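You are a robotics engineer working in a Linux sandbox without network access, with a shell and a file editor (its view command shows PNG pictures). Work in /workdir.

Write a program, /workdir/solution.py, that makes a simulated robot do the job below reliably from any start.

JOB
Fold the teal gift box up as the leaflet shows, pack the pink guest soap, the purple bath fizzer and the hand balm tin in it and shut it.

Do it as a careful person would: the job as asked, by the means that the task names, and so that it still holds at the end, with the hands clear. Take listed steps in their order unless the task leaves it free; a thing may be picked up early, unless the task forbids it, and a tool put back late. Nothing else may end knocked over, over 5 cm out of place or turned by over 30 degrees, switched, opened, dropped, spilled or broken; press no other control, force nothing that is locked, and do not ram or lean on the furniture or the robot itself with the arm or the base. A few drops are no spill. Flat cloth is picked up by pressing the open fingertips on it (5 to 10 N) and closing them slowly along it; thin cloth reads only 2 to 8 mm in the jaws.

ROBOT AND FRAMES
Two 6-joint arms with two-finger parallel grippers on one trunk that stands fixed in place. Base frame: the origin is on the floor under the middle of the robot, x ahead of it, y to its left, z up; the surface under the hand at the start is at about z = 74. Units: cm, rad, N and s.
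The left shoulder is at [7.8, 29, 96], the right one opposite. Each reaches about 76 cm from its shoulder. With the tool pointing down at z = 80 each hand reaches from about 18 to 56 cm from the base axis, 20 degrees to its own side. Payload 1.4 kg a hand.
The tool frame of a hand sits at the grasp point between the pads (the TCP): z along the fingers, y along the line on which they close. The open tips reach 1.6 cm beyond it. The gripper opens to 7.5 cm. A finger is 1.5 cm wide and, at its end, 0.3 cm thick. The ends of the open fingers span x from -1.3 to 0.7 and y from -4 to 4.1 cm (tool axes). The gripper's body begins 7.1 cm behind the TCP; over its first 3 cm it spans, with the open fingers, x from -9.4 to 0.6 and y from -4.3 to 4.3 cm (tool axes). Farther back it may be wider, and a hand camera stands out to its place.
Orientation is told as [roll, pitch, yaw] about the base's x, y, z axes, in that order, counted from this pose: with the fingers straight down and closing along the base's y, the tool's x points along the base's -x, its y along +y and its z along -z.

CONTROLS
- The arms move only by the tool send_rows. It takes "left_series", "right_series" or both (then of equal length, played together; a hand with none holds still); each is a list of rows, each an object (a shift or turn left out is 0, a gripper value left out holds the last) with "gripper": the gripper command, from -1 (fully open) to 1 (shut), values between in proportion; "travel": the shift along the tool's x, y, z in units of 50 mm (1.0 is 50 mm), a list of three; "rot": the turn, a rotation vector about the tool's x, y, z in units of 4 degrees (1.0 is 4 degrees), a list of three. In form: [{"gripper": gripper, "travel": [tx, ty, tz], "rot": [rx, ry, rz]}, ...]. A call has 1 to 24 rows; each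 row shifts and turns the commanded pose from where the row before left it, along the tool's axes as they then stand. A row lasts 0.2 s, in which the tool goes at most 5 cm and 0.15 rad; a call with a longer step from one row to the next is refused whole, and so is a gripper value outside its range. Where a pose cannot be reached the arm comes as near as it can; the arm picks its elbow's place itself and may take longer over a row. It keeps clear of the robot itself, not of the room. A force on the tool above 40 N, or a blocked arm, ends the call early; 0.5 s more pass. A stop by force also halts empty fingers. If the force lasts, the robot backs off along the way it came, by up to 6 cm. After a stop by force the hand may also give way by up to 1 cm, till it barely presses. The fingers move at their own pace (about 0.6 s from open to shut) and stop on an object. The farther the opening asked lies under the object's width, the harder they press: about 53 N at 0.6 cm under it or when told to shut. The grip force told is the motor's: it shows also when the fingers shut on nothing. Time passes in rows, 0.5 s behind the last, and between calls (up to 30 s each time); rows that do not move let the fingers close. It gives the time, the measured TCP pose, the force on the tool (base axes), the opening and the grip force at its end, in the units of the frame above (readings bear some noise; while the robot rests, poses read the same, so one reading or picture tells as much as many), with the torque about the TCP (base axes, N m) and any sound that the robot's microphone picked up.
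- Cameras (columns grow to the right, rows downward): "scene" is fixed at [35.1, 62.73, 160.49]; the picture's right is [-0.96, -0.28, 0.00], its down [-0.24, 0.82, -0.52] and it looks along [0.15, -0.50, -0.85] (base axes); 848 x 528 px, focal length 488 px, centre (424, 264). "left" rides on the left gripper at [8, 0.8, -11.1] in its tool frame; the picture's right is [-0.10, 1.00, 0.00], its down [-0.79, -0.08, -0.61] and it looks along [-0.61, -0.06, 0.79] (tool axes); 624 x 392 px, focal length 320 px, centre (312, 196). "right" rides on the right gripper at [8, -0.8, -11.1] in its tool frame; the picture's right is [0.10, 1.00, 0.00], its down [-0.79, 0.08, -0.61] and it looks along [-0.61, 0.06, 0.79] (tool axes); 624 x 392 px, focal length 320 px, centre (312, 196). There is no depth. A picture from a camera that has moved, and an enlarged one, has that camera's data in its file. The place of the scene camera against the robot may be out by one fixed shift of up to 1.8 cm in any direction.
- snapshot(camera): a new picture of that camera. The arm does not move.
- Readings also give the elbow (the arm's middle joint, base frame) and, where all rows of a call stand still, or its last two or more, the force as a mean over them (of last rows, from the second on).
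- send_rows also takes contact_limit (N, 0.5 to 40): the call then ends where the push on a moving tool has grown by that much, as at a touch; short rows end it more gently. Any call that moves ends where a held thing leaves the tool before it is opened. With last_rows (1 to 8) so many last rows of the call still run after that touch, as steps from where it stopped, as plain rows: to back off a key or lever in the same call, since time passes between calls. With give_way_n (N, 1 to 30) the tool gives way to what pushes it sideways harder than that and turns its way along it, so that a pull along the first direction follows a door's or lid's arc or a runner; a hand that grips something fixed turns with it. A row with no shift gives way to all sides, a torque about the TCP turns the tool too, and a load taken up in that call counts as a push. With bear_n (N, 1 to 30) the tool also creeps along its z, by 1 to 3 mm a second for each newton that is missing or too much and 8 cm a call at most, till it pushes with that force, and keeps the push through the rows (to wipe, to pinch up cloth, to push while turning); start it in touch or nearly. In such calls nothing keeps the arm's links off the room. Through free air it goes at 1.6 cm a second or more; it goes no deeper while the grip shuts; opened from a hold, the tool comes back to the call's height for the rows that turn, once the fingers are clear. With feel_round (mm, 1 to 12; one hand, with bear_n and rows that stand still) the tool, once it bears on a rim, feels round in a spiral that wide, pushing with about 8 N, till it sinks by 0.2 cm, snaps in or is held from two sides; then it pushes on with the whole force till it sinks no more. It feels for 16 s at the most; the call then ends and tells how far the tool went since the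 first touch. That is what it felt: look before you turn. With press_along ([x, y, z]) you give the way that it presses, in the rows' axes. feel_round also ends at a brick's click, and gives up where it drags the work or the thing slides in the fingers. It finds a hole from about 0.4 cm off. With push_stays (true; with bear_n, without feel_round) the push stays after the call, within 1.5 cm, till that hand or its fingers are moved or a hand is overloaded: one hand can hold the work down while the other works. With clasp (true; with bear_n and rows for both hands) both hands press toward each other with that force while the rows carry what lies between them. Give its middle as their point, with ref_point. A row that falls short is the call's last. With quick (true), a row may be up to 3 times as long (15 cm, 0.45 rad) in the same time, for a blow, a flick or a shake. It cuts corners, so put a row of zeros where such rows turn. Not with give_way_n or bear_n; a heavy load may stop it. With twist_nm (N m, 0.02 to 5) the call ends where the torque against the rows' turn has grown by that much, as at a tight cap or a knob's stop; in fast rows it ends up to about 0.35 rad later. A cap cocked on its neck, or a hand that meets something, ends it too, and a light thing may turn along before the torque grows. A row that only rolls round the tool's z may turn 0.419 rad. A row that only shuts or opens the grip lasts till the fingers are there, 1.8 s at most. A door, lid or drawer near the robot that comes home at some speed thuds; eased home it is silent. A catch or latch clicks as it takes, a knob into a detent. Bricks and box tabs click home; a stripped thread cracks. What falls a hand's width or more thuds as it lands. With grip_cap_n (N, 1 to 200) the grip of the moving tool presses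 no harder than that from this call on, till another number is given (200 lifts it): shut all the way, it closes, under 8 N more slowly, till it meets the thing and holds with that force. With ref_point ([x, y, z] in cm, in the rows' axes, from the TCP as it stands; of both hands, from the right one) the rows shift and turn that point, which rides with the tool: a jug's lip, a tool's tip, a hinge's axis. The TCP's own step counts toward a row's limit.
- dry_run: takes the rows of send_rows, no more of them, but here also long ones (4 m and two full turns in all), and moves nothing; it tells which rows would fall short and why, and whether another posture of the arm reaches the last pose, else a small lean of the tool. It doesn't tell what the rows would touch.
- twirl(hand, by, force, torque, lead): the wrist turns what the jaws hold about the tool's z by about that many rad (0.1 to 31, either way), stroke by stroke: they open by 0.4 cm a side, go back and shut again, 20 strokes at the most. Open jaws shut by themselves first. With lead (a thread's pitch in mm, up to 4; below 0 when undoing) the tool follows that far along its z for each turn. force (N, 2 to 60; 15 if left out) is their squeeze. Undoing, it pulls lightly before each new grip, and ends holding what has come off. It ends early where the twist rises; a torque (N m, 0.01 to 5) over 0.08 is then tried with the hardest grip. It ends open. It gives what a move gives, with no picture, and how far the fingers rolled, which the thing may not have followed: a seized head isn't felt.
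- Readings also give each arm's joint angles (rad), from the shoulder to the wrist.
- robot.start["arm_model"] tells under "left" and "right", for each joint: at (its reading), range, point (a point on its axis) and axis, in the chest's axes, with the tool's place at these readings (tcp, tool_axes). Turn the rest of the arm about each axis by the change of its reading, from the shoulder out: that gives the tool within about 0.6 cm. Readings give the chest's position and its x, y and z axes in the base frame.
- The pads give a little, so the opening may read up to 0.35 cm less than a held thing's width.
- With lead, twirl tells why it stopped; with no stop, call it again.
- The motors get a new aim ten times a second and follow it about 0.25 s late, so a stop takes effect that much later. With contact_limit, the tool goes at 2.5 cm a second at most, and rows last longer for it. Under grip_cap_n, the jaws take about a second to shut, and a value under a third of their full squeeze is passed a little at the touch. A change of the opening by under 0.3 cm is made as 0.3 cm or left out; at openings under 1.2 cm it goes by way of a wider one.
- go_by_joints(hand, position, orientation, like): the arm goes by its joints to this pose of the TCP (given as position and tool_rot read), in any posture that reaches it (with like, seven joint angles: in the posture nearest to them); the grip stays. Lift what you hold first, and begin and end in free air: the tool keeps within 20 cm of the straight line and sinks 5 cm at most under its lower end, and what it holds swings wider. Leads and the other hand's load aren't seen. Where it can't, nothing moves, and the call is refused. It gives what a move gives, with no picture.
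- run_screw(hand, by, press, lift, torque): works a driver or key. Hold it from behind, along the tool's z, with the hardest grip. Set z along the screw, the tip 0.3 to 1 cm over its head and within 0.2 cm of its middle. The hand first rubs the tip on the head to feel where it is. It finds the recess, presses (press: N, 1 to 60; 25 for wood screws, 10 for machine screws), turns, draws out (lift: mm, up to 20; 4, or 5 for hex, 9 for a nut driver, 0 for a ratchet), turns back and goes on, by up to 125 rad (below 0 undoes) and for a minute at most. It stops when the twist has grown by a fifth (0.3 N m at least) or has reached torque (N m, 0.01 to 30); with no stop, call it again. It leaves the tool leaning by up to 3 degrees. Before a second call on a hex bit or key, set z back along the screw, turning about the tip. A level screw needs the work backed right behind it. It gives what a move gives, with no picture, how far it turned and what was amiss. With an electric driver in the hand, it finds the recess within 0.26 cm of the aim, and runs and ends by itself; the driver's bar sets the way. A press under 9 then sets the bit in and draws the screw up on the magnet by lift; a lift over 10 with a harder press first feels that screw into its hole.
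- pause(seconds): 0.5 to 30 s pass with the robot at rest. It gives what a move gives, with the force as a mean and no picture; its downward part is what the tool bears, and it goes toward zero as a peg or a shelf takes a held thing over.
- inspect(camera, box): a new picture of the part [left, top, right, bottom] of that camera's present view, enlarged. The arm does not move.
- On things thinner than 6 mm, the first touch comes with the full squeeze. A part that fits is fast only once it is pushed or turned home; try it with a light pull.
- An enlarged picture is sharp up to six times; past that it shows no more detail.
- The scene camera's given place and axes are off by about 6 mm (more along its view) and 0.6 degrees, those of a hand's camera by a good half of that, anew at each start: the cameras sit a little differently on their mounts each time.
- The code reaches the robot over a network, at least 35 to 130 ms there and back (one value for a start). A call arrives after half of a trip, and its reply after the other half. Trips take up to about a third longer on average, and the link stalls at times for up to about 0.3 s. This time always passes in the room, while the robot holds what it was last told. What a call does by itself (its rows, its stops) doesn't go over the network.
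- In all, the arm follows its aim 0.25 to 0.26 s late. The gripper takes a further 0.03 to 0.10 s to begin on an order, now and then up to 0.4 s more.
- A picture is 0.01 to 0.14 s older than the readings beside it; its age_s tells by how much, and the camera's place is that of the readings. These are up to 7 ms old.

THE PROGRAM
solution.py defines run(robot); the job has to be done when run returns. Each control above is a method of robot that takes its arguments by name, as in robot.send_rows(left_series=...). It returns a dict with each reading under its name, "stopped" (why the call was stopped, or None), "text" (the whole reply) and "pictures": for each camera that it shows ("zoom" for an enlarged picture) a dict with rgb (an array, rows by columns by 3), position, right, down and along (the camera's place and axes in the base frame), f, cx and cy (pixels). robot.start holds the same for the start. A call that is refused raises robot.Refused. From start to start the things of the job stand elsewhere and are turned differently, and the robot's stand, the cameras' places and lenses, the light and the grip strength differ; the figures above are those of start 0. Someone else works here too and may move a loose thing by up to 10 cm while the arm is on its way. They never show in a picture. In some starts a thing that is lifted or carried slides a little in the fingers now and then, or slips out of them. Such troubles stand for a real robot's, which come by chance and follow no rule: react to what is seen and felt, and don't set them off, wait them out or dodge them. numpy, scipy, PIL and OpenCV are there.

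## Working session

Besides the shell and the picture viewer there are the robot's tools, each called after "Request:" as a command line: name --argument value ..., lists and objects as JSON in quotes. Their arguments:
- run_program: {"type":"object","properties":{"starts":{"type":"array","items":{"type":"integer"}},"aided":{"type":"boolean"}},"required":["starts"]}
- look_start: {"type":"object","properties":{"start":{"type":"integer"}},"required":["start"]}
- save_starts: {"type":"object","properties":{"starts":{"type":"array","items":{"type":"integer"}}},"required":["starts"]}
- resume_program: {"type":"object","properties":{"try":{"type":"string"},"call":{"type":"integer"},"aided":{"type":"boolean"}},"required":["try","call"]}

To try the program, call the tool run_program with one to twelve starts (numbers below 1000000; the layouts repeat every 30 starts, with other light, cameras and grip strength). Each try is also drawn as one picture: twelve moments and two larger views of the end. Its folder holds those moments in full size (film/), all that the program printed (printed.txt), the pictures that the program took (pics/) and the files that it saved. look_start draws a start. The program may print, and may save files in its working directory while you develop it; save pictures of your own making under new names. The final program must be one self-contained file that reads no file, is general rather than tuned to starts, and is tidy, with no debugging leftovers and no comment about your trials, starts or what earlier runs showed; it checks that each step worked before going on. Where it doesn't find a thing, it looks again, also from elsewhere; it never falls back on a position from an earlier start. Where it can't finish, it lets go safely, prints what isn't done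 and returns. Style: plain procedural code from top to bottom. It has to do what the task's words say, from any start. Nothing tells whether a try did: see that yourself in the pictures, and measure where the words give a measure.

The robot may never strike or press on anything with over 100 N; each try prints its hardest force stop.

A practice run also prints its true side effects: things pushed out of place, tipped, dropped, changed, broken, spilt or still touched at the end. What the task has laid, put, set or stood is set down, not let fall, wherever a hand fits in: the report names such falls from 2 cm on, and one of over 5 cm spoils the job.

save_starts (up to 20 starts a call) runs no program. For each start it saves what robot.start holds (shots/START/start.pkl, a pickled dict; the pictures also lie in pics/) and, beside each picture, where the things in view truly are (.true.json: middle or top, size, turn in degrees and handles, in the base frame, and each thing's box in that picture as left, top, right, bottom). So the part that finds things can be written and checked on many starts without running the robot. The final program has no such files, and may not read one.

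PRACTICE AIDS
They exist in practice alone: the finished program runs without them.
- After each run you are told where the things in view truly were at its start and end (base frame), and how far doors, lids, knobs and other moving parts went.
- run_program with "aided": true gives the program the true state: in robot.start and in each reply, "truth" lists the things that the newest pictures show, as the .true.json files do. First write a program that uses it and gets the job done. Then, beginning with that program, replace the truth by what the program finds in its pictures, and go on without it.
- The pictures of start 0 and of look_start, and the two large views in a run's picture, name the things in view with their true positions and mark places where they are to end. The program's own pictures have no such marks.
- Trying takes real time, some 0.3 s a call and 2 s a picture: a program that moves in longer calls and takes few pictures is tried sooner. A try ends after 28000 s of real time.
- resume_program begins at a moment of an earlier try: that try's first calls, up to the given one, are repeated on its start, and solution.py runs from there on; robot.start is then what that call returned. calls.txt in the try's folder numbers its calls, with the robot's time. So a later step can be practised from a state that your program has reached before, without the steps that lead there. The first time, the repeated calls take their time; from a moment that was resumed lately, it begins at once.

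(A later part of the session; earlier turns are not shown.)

View /workdir/a.png

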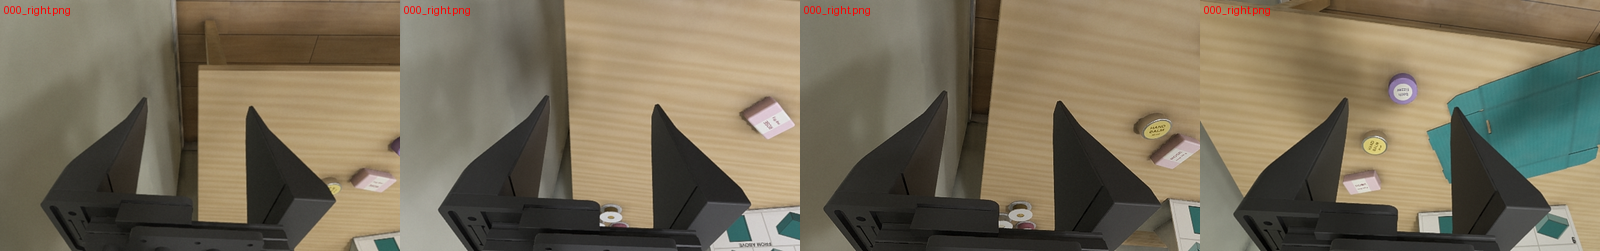

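```bash
cd /workdir; ls; wc -l src/*.py exph.py exp.py; cat src/a_core.py src/b_model.py
```

```text
a.png
all.png
b.png
build.py
clear.py
d2.py
d3.py
d4.py
design.py
dev.py
exp.py
exp_lid.py
exph.py
exph_old.py
kin1.py
kin2.py
kin3.py
lg.sh
mock.py
mont.py
o1.txt
o2.txt
obs.pkl
obs2.pkl
pics
plat.py
rect.py
rect2.py
runs
shape.py
shots
solution.py
src
start0
stiff.py
t.py
tips.py
  152 src/a_core.py
   81 src/b_model.py
  134 src/c_vis.py
  152 src/d_move.py
  108 src/e_cal.py
  247 exph.py
   19 exp.py
  893 total
import re

import numpy as np
import cv2
from scipy.spatial.transform import Rotation

TABLE = 74.0
HANDS = ("left", "right")
SIDE = {"left": 1, "right": -1}
TIP = np.array([0.0, 0.0, 1.6])           # middle of the shut fingertips, tool frame
APEXES = np.array([[0.55, -3.9, 1.6], [0.55, 3.9, 1.6]])    # the open fingertips' corners on the camera's side
UP = np.array([0.0, 0.0, 1.0])
TEAL = 0.3                                # log(green / red) above which a pixel is card


# ---------------------------------------------------------------- geometry

def unit(v):
    v = np.asarray(v, float)
    return v / np.linalg.norm(v)


def cross(a, b):
    return np.array([a[1] * b[2] - a[2] * b[1], a[2] * b[0] - a[0] * b[2], a[0] * b[1] - a[1] * b[0]])


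def turn(vec):
    """Rotation matrix of a rotation vector (rad)."""
    return cv2.Rodrigues(np.asarray(vec, float))[0]


def turn_vec(rot):
    return Rotation.from_matrix(rot).as_rotvec()


def pose(rot=None, at=(0, 0, 0)):
    T = np.eye(4)
    if rot is not None:
        T[:3, :3] = rot
    T[:3, 3] = at
    return T


def inv(T):
    return pose(T[:3, :3].T, -T[:3, :3].T @ T[:3, 3])


def apply(T, points):
    return np.asarray(points, float) @ T[:3, :3].T + T[:3, 3]


def about(point, vec):
    """Pose that turns by a rotation vector about an axis through a point."""
    rot = turn(vec)
    return pose(rot, point - rot @ point)


def nudge(x):
    """Pose of a shift and a rotation vector."""
    return pose(turn(x[3:]), x[:3])


def flat_pose(x, y, yaw_deg):
    return pose(turn(UP * np.radians(yaw_deg)), (x, y, TABLE))


def yaw_of(T):
    return np.degrees(np.arctan2(T[1, 0], T[0, 0]))


def wrap(deg):
    return (deg + 180.0) % 360.0 - 180.0


def blend(A, B, t):
    rot = A[:3, :3] @ turn(t * turn_vec(A[:3, :3].T @ B[:3, :3]))
    return pose(rot, A[:3, 3] + t * (B[:3, 3] - A[:3, 3]))


def heading(deg):
    return np.array([np.cos(np.radians(deg)), np.sin(np.radians(deg)), 0.0])


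def aim(face, lean=0.0, toward=0.0):
    """Tool axes: fingers down and camera on the side `face` (degrees about z), then the
    fingers swung by `lean` degrees toward the direction `toward`."""
    x = heading(face)
    rot = np.stack([x, cross(-UP, x), -UP], axis=1)
    return turn(cross(heading(toward), UP) * np.radians(lean)) @ rot


def tool_at(point, rot, on_tool=TIP):
    """Tool pose that brings the point `on_tool` to `point`."""
    return pose(rot, np.asarray(point, float) - rot @ on_tool)


# ---------------------------------------------------------------- arms

def other(hand):
    return HANDS[hand == "left"]


def make_arm(start, hand):
    model = start["arm_model"][hand]
    used = [0, 1, 3, 4, 5, 6]
    chest = pose(np.array(start["chest axes"]).T, start["chest position"])
    u, _, vt = np.linalg.svd(np.array(model["tool_axes"]).T)
    return {"at": np.array(model["at"])[used], "range": np.array(model["range"])[used],
            "point": apply(chest, np.array(model["point"])[used]),
            "axis": np.array([unit(chest[:3, :3] @ model["axis"][i]) for i in used]),
            "tool": chest @ pose(u @ vt, model["tcp"])}


def forward(arm, q):
    """Tool pose, and a point and the direction of each joint's axis."""
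    T = np.eye(4)
    points, axes = [], []
    for p, a, d in zip(arm["point"], arm["axis"], q - arm["at"]):
        points.append(T[:3, :3] @ p + T[:3, 3])
        axes.append(T[:3, :3] @ a)
        T = T @ about(p, a * d)
    return T @ arm["tool"], np.array(points), np.array(axes)


def solve_joints(arm, goal, q, limits=None):
    """Joint angles nearest to a tool pose, and by how much (cm) they miss it."""
    q = np.array(q, float)
    low, high = (arm["range"] if limits is None else limits).T
    for _ in range(40):
        T, points, axes = forward(arm, q)
        err = np.r_[goal[:3, 3] - T[:3, 3], 15 * turn_vec(goal[:3, :3] @ T[:3, :3].T)]
        miss = np.linalg.norm(err)
        if miss < 0.02:
            break
        J = np.vstack([np.cross(axes, T[:3, 3] - points).T, 15 * axes.T])
        slope = J.T @ err
        J = J * ~(((q <= low) & (slope < 0)) | ((q >= high) & (slope > 0)))
        step = np.linalg.solve(J.T @ J + 0.5 * np.eye(6), J.T @ err)
        moved = np.clip(q + step * 0.4 / max(0.4, np.abs(step).max()), low, high)
        if np.abs(moved - q).max() < 2e-4:
            break
        q = moved
    return q, miss


def read_pose(reply, hand):
    rot = Rotation.from_euler("xyz", reply[hand + "_tool_rot"]).as_matrix()
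    return pose(rot @ np.diag([-1.0, 1.0, -1.0]), reply[hand + "_position"])


def read_joints(reply, hand):
    return np.array(reply[hand + "_joint angles"])[[0, 1, 3, 4, 5, 6]]


# ---------------------------------------------------------------- the blank

THICK = 0.26


def mirrored(outline):
    return [(-u, v) for u, v in reversed(outline)]


def both_halves(half):
    return half + mirrored(half)


def make_panels():
    """Each panel of the flat blank: parent, a point of its crease, the crease's direction, outline.
    Box frame: origin under the middle of the floor, u across, v toward the lid, z up."""
    panels = {"floor": (None, (0, 0), (1, 0, 0), both_halves([(9.65, -8.15), (9.65, 8.15)])),
              "front": ("floor", (0, -8.15), (-1, 0, 0), both_halves([(9.75, -13.45), (9.7, -8.15)])),
              "top": ("front", (0, -13.45), (-1, 0, 0), both_halves([(9.3, -14.2), (9.3, -13.45)])),
              "inner": ("top", (0, -14.2), (-1, 0, 0),
                        both_halves([(3.4, -19.3), (3.8, -19.62), (6.8, -19.62), (7.2, -19.3),
                                     (9.0, -19.3), (9.3, -14.2)])),
              "back": ("floor", (0, 8.15), (1, 0, 0), both_halves([(9.6, 8.15), (9.6, 13.45)])),
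              "lid": ("back", (0, 13.45), (1, 0, 0), both_halves([(9.2, 13.45), (9.2, 28.8)])),
              "flap": ("lid", (0, 28.8), (1, 0, 0), both_halves([(8.65, 28.8), (7.5, 33.25)]))}
    for s, sign in (("+", 1), ("-", -1)):
        for name, parent, at, axis, outline in (
                ("side", "floor", (9.65, 0), (0, -sign, 0), [(9.65, -7.9), (14.9, -7.9), (14.9, 7.9), (9.65, 7.9)]),
                ("front ear", "side" + s, (0, -7.9), (-1, 0, 0),
                 [(9.9, -7.9), (9.9, -13.85), (13.65, -13.85), (14.7, -11.8), (14.7, -7.9)]),
                ("back ear", "side" + s, (0, 7.9), (1, 0, 0),
                 [(14.7, 7.9), (14.7, 11.8), (13.65, 13.85), (9.9, 13.85), (9.9, 7.9)]),
                ("wing", "lid", (9.2, 0), (0, -sign, 0),
                 [(9.2, 14.1), (9.9, 14.2), (10.75, 14.65), (11.7, 15.6), (12.75, 17.25), (13.6, 19.0),
                  (13.6, 26.3), (9.2, 28.2)])):
            panels[name + s] = (parent, (sign * at[0], at[1]), axis, outline if sign > 0 else mirrored(outline))
    return {name: {"parent": parent, "crease": np.array([*at, THICK / 2]), "axis": np.array(axis, float),
                   "outline": np.array(outline)} for name, (parent, at, axis, outline) in panels.items()}


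PANELS = make_panels()
SLOTS = [np.array([(a, -7.85), (a, -7.35), (b, -7.35), (b, -7.85)]) for a, b in ((3.55, 7.15), (-7.15, -3.55))]


def panel_poses(folds):
    """Pose of each panel in the box frame, for the creases' angles (degrees)."""
    poses = {"floor": np.eye(4)}
    for name, panel in PANELS.items():
        if panel["parent"]:
            poses[name] = poses[panel["parent"]] @ about(panel["crease"], panel["axis"] * np.radians(folds.get(name, 0)))
    return poses


def inside(points, outline):
    """Which 2-D points lie in a polygon."""
    a, b = outline, np.roll(outline, -1, axis=0)
    x, y = points[:, :1], points[:, 1:2]
    slope = (b[:, 0] - a[:, 0]) / (b[:, 1] - a[:, 1] + 1e-12)
    return (((a[:, 1] > y) != (b[:, 1] > y)) & (x < a[:, 0] + slope * (y - a[:, 1]))).sum(1) % 2 == 1


def make_rim(spacing=0.6):
    """Points along all panels' outlines: panel index, place, outward normal, and whether it is a crease."""
    index, places, normals = [], [], []
    loops = [(i, p["outline"]) for i, p in enumerate(PANELS.values())] + [(0, slot) for slot in SLOTS]
    for i, outline in loops:
        for a, b in zip(outline, np.roll(outline, -1, axis=0)):
            count = int(round(np.linalg.norm(b - a) / spacing))
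            for t in (np.arange(count) + 0.5) / max(count, 1):
                index.append(i)
                places.append([*(a + t * (b - a)), THICK / 2])
                normals.append(unit([b[1] - a[1], a[0] - b[0], 0]))
    index, places, normals = np.array(index), np.array(places), np.array(normals)
    beyond = (places + 0.05 * normals)[:, :2]
    crease = np.any([inside(beyond, p["outline"]) & (index != i) for i, p in enumerate(PANELS.values())], axis=0)
    return {"panel": index, "at": places, "out": normals, "crease": crease}


RIM = make_rim()
```

```bash
cd /workdir; cat src/c_vis.py src/d_move.py
```

```text
# ---------------------------------------------------------------- pictures

GRID = 0.5                                # cm a pixel in views from above
GRID_X, GRID_Y = np.arange(0, 100, GRID), np.arange(-70, 85, GRID)


def camera_pose(picture):
    u, _, vt = np.linalg.svd(np.stack([picture["right"], picture["down"], picture["along"]], axis=1))
    return pose(u @ vt, picture["position"])


def pixels(picture, points):
    """Pixel places of points given in the camera's frame."""
    depth = np.maximum(points[..., 2:], 0.5)
    return points[..., :2] / depth * picture["f"] + (picture["cx"] - 0.5, picture["cy"] - 0.5)


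def in_view(picture, points, margin=3):
    height, width = picture["rgb"].shape[:2]
    places = pixels(picture, points)
    return (points[..., 2] > 3) & (places > margin).all(-1) & (places < (width - 1 - margin, height - 1 - margin)).all(-1)


def sample(image, places):
    flat = places.reshape(-1, places.shape[-2], 2).astype(np.float32)
    values = cv2.remap(image, flat[..., 0], flat[..., 1], cv2.INTER_LINEAR, borderMode=cv2.BORDER_REPLICATE)
    return values.reshape(places.shape[:-1] + image.shape[2:])


def tealness(picture):
    rgb = cv2.GaussianBlur(picture["rgb"].astype(np.float32), (0, 0), 0.8) + 6
    return np.log(rgb[..., 1] / rgb[..., 0]) - picture.get("cast", 0)


def from_above(picture, camera, image, height=0.0):
    """An image of the picture's size, laid on a level plane: rows along x, columns along y; and what of it is in view."""
    x, y = np.meshgrid(GRID_X, GRID_Y, indexing="ij")
    points = apply(inv(camera), np.stack([x, y, np.full(x.shape, TABLE + height)], axis=-1))
    return sample(image, pixels(picture, points)), in_view(picture, points)


def colour_cast(picture, camera):
    """How much greener than usual a camera shows the blank, which has to be in view."""
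    teal, seen = from_above(picture, camera, tealness(picture))
    seen &= (np.abs(GRID_X - 46) < 24)[:, None] & (np.abs(GRID_Y - 22) < 38)
    return np.percentile(teal[seen], 92) - 0.62


def find_blank(picture, camera):
    """Where the flat blank covers the most teal, and the share of it that is seen teal."""
    teal, seen = from_above(picture, camera, tealness(picture), THICK)
    votes = cv2.copyMakeBorder((np.where(teal > TEAL, 1.0, -0.3) * seen).astype(np.float32), 72, 72, 72, 72, cv2.BORDER_CONSTANT)
    best = (-np.inf, None)
    for yaw in range(0, 360, 3):
        shape = np.zeros((145, 145), np.float32)
        for panel in PANELS.values():
            corners = panel["outline"] @ flat_pose(0, 0, yaw)[:2, :2].T / GRID + 72
            cv2.fillPoly(shape, [np.round(corners[:, ::-1] * 16).astype(np.int32)], 1.0, shift=4)
        score = cv2.matchTemplate(votes, shape, cv2.TM_CCORR) / shape.sum()
        row, column = np.unravel_index(score.argmax(), score.shape)
        if score[row, column] > best[0]:
            best = (score[row, column], flat_pose(GRID_X[row], GRID_Y[column], yaw))
    return best[1], best[0]


def covered(poses, eye, points, short_of=None):
    """Which rays from the eye through the points meet a panel (at least `short_of` cm before the point)."""
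    hit = np.zeros(len(points), bool)
    for name, T in poses.items():
        back = inv(T)
        e, p = apply(back, eye), apply(back, points)
        t = (THICK / 2 - e[2]) / (p[:, 2] - e[2] + 1e-9)
        ok = (t > 0) & ~hit
        if short_of is not None:
            ok &= (1 - t) * np.linalg.norm(p - e, axis=1) > short_of
        at = (e + t[ok, None] * (p[ok] - e))[:, :2]
        within = inside(at, PANELS[name]["outline"])
        if name == "floor":
            within &= ~(inside(at, SLOTS[0]) | inside(at, SLOTS[1]))
        hit[ok] |= within
    return hit


def fit_flat(picture, view, reaches=(24, 12, 6, 3, 3)):
    """Fits the view (box frame to camera frame) to the flat blank's outline. Also gives the fit's
    information matrix, and how many points of the outline agree with it."""
    teal = tealness(picture)
    poses = panel_poses({})
    rim, out = RIM["at"][~RIM["crease"]], RIM["out"][~RIM["crease"]]
    for reach in reaches:
        eye = inv(view)[:3, 3]
        at = rim + np.where(((eye - rim) * out).sum(1) > 0, -1, 1)[:, None] * UP * THICK / 2
        points = apply(view, at)
        places = pixels(picture, points)
        along = pixels(picture, apply(view, at + 0.1 * np.cross(UP, out))) - places
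        normals = along[:, ::-1] * (1, -1) / (np.linalg.norm(along, axis=1)[:, None] + 1e-9)
        normals *= np.sign(((pixels(picture, apply(view, at + 0.1 * out)) - places) * normals).sum(1))[:, None]
        use = in_view(picture, points) & ~covered(poses, eye, rim + 0.4 * out)
        if use.sum() < 20:
            return view, np.zeros((6, 6)), 0
        points, places, normals = points[use], places[use], normals[use]
        steps = np.arange(-reach - 3, reach + 3.1, 0.5)
        profile = sample(teal, places[:, None] + normals[:, None] * steps[:, None])
        drop = (profile[:, 4:-8] - profile[:, 8:-4]) * ((profile[:, :-12] > TEAL) & (profile[:, 12:] < TEAL - 0.1))
        drop *= 1 - 0.3 * np.abs(steps[6:-6]) / reach
        found = drop.max(1) > 0.15
        points, normals, off = points[found], normals[found], steps[6:-6][drop.argmax(1)][found]
        slope = np.c_[normals, -(normals * points[:, :2]).sum(1) / points[:, 2]] * (picture["f"] / points[:, 2:])
        J = np.c_[slope, np.cross(points, slope)]
        x = np.zeros(6)
        for scale in (reach, reach / 2, reach / 4, max(reach / 6, 0.7)):
            weight = 1 / (1 + ((J @ x - off) / scale) ** 2) ** 2
            information = J.T @ (J * weight[:, None]) + np.diag([0.5] * 3 + [200] * 3)
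            x = np.linalg.solve(information, J.T @ (weight * off))
        view = nudge(x) @ view
    return view, information, int((np.abs(J @ x - off) < 1.2).sum())


def find_apexes(pictures, mount):
    """Pixel places of the two open fingertips: the tops of what stays dark in all of a hand's pictures."""
    green = np.median([cv2.GaussianBlur(p["rgb"][..., 1].astype(np.float32), (0, 0), 0.6) for p in pictures], axis=0)
    places = []
    for u, v in np.round(pixels(pictures[0], apply(inv(mount), APEXES))).astype(int):
        patch = cv2.resize(green[v - 30:v + 40, u - 35:u + 35], None, fx=4, fy=4, interpolation=cv2.INTER_LINEAR)
        dark = patch < (np.percentile(patch[-40:], 8) + np.median(patch[:60])) / 2
        count, labels, stats, _ = cv2.connectedComponentsWithStats(dark.astype(np.uint8))
        if count < 2:
            return None
        rows, columns = np.nonzero(labels == 1 + stats[1:, cv2.CC_STAT_AREA].argmax())
        top = rows < rows.min() + 8
        places.append((u - 35 + (columns[top].mean() - 1.5) / 4, v - 30 + (rows.min() - 2) / 4))
    return np.array(places)


# ---------------------------------------------------------------- moving

STIFFNESS = np.array([80.0, 80, 80, 10, 10, 10])          # of the joints' control, N m per rad
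FLEX = np.radians([0.15, 0.05, 0.02, 0.6, 0.55, 0.4])      # beyond the motors, rad per N m
FRICTION = np.array([0.4, 0.7, 0.7, 0.06, 0.06, 0.06])    # N m
NO_PUSH = np.zeros(3)


def connect(robot):
    start = robot.start
    rig = {"robot": robot, "reply": start,
           "arm": {h: make_arm(start, h) for h in HANDS},
           "command": {h: read_pose(start, h) for h in HANDS},
           "width": {h: start[h + "_grip_width"] for h in HANDS},
           "dq": {h: np.zeros(6) for h in HANDS}, "aim": {}, "tip": {h: TIP for h in HANDS},
           "mount": {camera: np.zeros(6) for camera in HANDS + ("scene",)}, "cast": {}}
    return rig


def motor_torque(rig, hand):
    q = read_joints(rig["reply"], hand)
    return STIFFNESS * (solve_joints(rig["arm"][hand], rig["command"][hand], q)[0] - q)


def joints(rig, hand):
    """The true joint angles."""
    return read_joints(rig["reply"], hand) + rig["dq"][hand] - FLEX * motor_torque(rig, hand)


def actual(rig, hand):
    arm, reply = rig["arm"][hand], rig["reply"]
    return forward(arm, joints(rig, hand))[0] @ inv(forward(arm, read_joints(reply, hand))[0]) @ read_pose(reply, hand)


def levers(arm, q, tip):
    """Joint torques (N m) per newton at the fingertips."""
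    T, points, axes = forward(arm, q)
    return np.cross(axes, apply(T, tip) - points) / 100


def felt(rig, hand):
    """The force that the fingertips exert, from how far the joints lag behind their command."""
    lever = levers(rig["arm"][hand], read_joints(rig["reply"], hand), rig["tip"][hand])
    return np.linalg.lstsq(lever / FRICTION[:, None], motor_torque(rig, hand) / FRICTION, rcond=None)[0]


def aimed(rig, hand):
    return rig["aim"].get(hand) or (actual(rig, hand), NO_PUSH, rig["width"][hand])


def limits(rig, hand):
    """The range of the true joint angles that moves are planned in: short of the ends, the elbow never straight."""
    span = rig["arm"][hand]["range"] + rig["dq"][hand][:, None] + (0.05, -0.05)
    span[2, 0] = 0.55
    return span


def command_for(rig, hand, q, push):
    """The pose to command so that the arm stands at the true joint angles q and exerts the force `push`."""
    arm = rig["arm"][hand]
    return forward(arm, q - rig["dq"][hand] + levers(arm, q, rig["tip"][hand]) @ push * (1 / STIFFNESS + FLEX))[0]


def rows_between(A, B, step=4.9, twist=0.145):
    d = inv(A) @ B
    return max(1, int(np.ceil(max(np.linalg.norm(d[:3, 3]) / step, np.linalg.norm(turn_vec(d[:3, :3])) / twist) - 1e-6)))


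def send(rig, commands, **options):
    """Plays equally long lists of (commanded pose, opening) for one or both hands. False if they were cut short."""
    rows, poses = {h: [] for h in commands}, {h: [rig["command"][h]] for h in commands}
    for goals in zip(*commands.values()):
        count = max(rows_between(poses[h][-1], goal) for h, (goal, _) in zip(commands, goals))
        for hand, (goal, width) in zip(commands, goals):
            first, rig["width"][hand] = poses[hand][-1], width
            for t in (np.arange(count) + 1) / count:
                poses[hand].append(blend(first, goal, t))
                step = inv(poses[hand][-2]) @ poses[hand][-1]
                rows[hand].append({"travel": (step[:3, 3] / 5).tolist(), "gripper": float(np.clip(1 - width / 3.75, -1, 1)),
                                   "rot": (np.degrees(turn_vec(step[:3, :3])) / 4).tolist()})
    for first in range(0, len(rows[hand]), 24):
        reply = rig["reply"] = rig["robot"].send_rows(**{h + "_series": r[first:first + 24] for h, r in rows.items()}, **options)
        short = re.search(r"\(row (\d+):[^)]*short by ([\d.]+) cm", reply["text"])
        for hand in commands:
            rig["command"][hand] = poses[hand][:first + 25][-1]
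            if short:
                A, B = poses[hand][first + int(short[1]) - 1:][:2]
                rig["command"][hand] = blend(B, A, min(1, float(short[2]) / max(0.1, np.linalg.norm(B[:3, 3] - A[:3, 3]))))
            if reply["stopped"]:
                rig["command"][hand] = read_pose(reply, hand)
            if short or reply["stopped"]:
                rig["aim"].pop(hand, None)
        if short or reply["stopped"]:
            log("  STOP", reply["time_s"], reply["stopped"], [l[:200] for l in reply["text"].split("\n") if "short" in l])
            return False
    return True


def glide(rig, paths, step=2.5, **options):
    """Moves through waypoints (tool pose, force to exert, opening or None), `step` cm a row."""
    commands = {h: [] for h in paths}
    last = {h: aimed(rig, h) for h in paths}
    q = {h: joints(rig, h) for h in paths}
    for k in range(max(len(p) for p in paths.values())):
        goals = {h: p[min(k, len(p) - 1)] for h, p in paths.items()}
        goals = {h: (T, push, last[h][2] if width is None else width) for h, (T, push, width) in goals.items()}
        count = max(max(rows_between(last[h][0], goals[h][0], step, min(0.13, 0.08 * step + 0.03)),
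                        int(np.ceil(np.linalg.norm(goals[h][1] - last[h][1]) / (4 * step)))) for h in paths)
        for h in paths:
            (A, push_a, width_a), (B, push_b, width_b) = last[h], goals[h]
            for t in (np.arange(count) + 1) / count:
                q[h], miss = solve_joints(rig["arm"][h], blend(A, B, t), q[h], limits(rig, h))
                if miss > 0.3 and t == 1: log("  MISS", h, round(miss, 1), q[h])
                commands[h].append((command_for(rig, h, q[h], push_a + t * (push_b - push_a)), width_a + t * (width_b - width_a)))
        last = goals
    rig["aim"].update(last)
    return send(rig, commands, **options)


def best_joints(rig, hand, T, q=None):
    """Joint angles for a pose, with the wrist rolled whichever way reaches it, and their miss."""
    q = joints(rig, hand) if q is None else q
    best = None
    for roll in (q[5], -1.4, 0, 1.4):
        found = solve_joints(rig["arm"][hand], T, np.r_[q[:5], roll], limits(rig, hand))
        if best is None or found[1] < best[1] - 0.05:
            best = found
        if found[1] < 0.05:
            break
    return best


def transit(rig, goals, height=11):
    """Goes up to `height` above the table, over to each goal by the joints, and down to it."""
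    paths = {}
    for hand, (T, _, width) in goals.items():
        arm, now = rig["arm"][hand], actual(rig, hand)
        first, last = (pose(P[:3, :3], (*P[:2, 3], max(P[2, 3], TABLE + height + TIP[2]))) for P in (now, T))
        qa = solve_joints(arm, first, joints(rig, hand), limits(rig, hand))[0]
        qb = best_joints(rig, hand, last, qa)[0]
        paths[hand] = [(now, NO_PUSH, None), (forward(arm, qa)[0], NO_PUSH, None)]
        paths[hand] += [(forward(arm, qa + t * (qb - qa))[0], NO_PUSH, width) for t in (0.25, 0.5, 0.75, 1)] + [(T, NO_PUSH, None)] * 2
    return glide(rig, paths, 3.5)


def park(rig, hand):
    s = SIDE[hand]
    T = tool_at((28, 36 * s, 94), aim(180 - 20 * s))
    if np.linalg.norm(actual(rig, hand)[:3, 3] - T[:3, 3]) > 3:
        transit(rig, {hand: (T, NO_PUSH, None)})
```

```bash
cd /workdir; cat src/e_cal.py; cat build.py; cat lg.sh
```

```text
# ---------------------------------------------------------------- calibration

SPREAD = np.r_[np.radians([0.8, 0.8, 1.0, 2.0, 2.0, 4.0]), [0.4] * 3, np.radians([0.4] * 3)]    # joints, camera mount
ARM_NOISE = np.r_[[0.1] * 3, np.radians([0.3] * 3)]


def take(rig, camera):
    """A new picture, with the camera's true pose as far as it is known."""
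    picture = dict(rig["robot"].snapshot(camera=camera)["pictures"][camera], cast=rig["cast"].get(camera, 0))
    picture["pose"] = camera_pose(picture) @ nudge(rig["mount"][camera])
    if camera in HANDS:
        picture["pose"] = actual(rig, camera) @ inv(read_pose(rig["reply"], camera)) @ picture["pose"]
    return picture


def least_squares(residuals, x, rounds=3):
    for _ in range(rounds):
        now = residuals(x)
        J = np.array([(residuals(x + 1e-4 * e) - now) / 1e-4 for e in np.eye(len(x))]).T
        x = x - np.linalg.lstsq(J, now, rcond=None)[0]
    return x


def view_error(rig, sight, offsets, box):
    """How far a measured view of the box is from the one that follows from the arm's joints, in units of its noise."""
    tool = forward(rig["arm"][sight["hand"]], sight["joints"] + offsets[:6])[0]
    d = sight["view"] @ inv(box) @ tool @ sight["mount"] @ nudge(offsets[6:])
    return sight["weight"] @ np.r_[d[:3, 3], turn_vec(d[:3, :3])]


def calibrate(rig, sights, box, apexes):
    """Finds the offsets of both arms' joints and cameras together with the blank's pose; gives that and the worst misfit."""
    def unpack(x):
        return box @ nudge(np.r_[x[:2], 0, 0, 0, x[2]]), {"left": x[3:15], "right": x[15:]}

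    def residuals(x):
        B, offsets = unpack(x)
        parts = [x[:3] / (2.0, 2.0, 0.05), x[3:] / np.tile(SPREAD, 2)]
        parts += [view_error(rig, sight, offsets[sight["hand"]], B) for sight in sights]
        for hand, (picture, mount, places) in apexes.items():
            parts.append((pixels(picture, apply(inv(mount @ nudge(offsets[hand][6:])), APEXES)) - places).ravel() / 1.5)
        return np.concatenate(parts)

    x = np.concatenate([np.zeros(3)] + [np.r_[rig["dq"][h], rig["mount"][h]] for h in HANDS])
    B, offsets = unpack(least_squares(residuals, x, 2))
    for hand in HANDS:
        rig["dq"][hand], rig["mount"][hand] = offsets[hand][:6], offsets[hand][6:]
    return B, [np.linalg.norm(view_error(rig, sight, offsets[sight["hand"]], B)) for sight in sights]


def sight_flat(rig, hand, box, rough):
    """Takes a picture of the flat blank and measures the camera's pose against it; None if that fails."""
    picture = take(rig, hand)
    if hand not in rig["cast"]:
        picture["cast"] = rig["cast"][hand] = colour_cast(picture, picture["pose"])
    view = inv(picture["pose"]) @ box
    guesses = np.random.default_rng(0).normal(size=(12 if rough else 3, 6)) * (1, 1, 1, 0.04, 0.04, 0.06)
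    fits = [fit_flat(picture, nudge(x * (k > 0)) @ view, (40, 24, 12, 6, 3, 3)) for k, x in enumerate(guesses)]
    view, information, agreeing = max(fits, key=lambda fit: fit[2])
    log("  sight", hand, agreeing, [f[2] for f in fits])
    if agreeing < 60:
        return None
    arm, reply = rig["arm"][hand], rig["reply"]
    noise = 9 * np.linalg.inv(information) + np.diag(ARM_NOISE ** 2)
    return {"hand": hand, "picture": picture, "view": view, "joints": joints(rig, hand) - rig["dq"][hand],
            "mount": inv(forward(arm, read_joints(reply, hand))[0]) @ camera_pose(picture),
            "weight": np.linalg.cholesky(np.linalg.inv(noise)).T}


def within_reach(rig, hand, T):
    """The pose, drawn toward the shoulder until the arm reaches it with ease."""
    T = T.copy()
    for _ in range(12):
        q, miss = best_joints(rig, hand, T)
        if miss < 0.1 and q[2] > 0.8:
            break
        T[:2, 3] += 2 * unit((24, 24 * SIDE[hand]) - T[:2, 3])
    return T


def survey(rig, box):
    """Looks at the flat blank with both hands from several sides and calibrates on it. Gives its pose, or None."""
    sights, apexes = [], {}
    for hand in HANDS:
        park(rig, other(hand))
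        s, pictures = SIDE[hand], []
        for face, lean, toward, height in ((0, 0, 0, 18), (60, 15, 0, 12), (0, 25, 180, 14), (-75, 0, 0, 12), (-85, 20, 90, 9), (-30, 20, -90, 10)):
            face = 180 + s * face
            at = box[:3, 3] + 5 * heading(face) + UP * height
            at[:2] = np.clip(at[:2], (32, -15), (44, 38))
            transit(rig, {hand: (within_reach(rig, hand, tool_at(at, aim(face, lean, s * toward))), NO_PUSH, 7.5)})
            sight = sight_flat(rig, hand, box, rough=len(pictures) < 3)
            if sight:
                sights.append(sight)
                pictures.append(sight["picture"])
                box, misfits = calibrate(rig, sights, box, apexes)
        if len(pictures) < 4:
            return None
        mount = inv(read_pose(rig["robot"].start, hand)) @ camera_pose(rig["robot"].start["pictures"][hand])
        places = find_apexes(pictures, mount)
        if places is not None:
            apexes[hand] = (pictures[0], mount, places)
    box, misfits = calibrate(rig, sights, box, apexes)
    log("  misfits", np.array(misfits), {h: a[2].ravel() for h, a in apexes.items()})
    for h in HANDS: log("  ", h, np.degrees(rig["dq"][h]), rig["mount"][h][:3], np.degrees(rig["mount"][h][3:]), rig["cast"][h])
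    return box if max(misfits) < 8 else None
import sys
parts=[open(f'/workdir/src/{f}.py').read() for f in ['a_core','b_model','c_vis','d_move','e_cal']]
parts+=[open(f).read() for f in sys.argv[1:]]
open('/workdir/solution.py','w').write(''.join(parts))
#!/bin/bash
n=$(ls -d /workdir/runs/* | tail -1 | xargs basename | cut -d_ -f1); n=${1:-$n}
for d in /workdir/runs/${n}_*; do echo "== $d"; sed -E 's/ +/ /g; s/\[ /[/g; s/ \]/]/g' $d/log.txt; grep -A12 Traceback $d/printed.txt | tail -8; done
```

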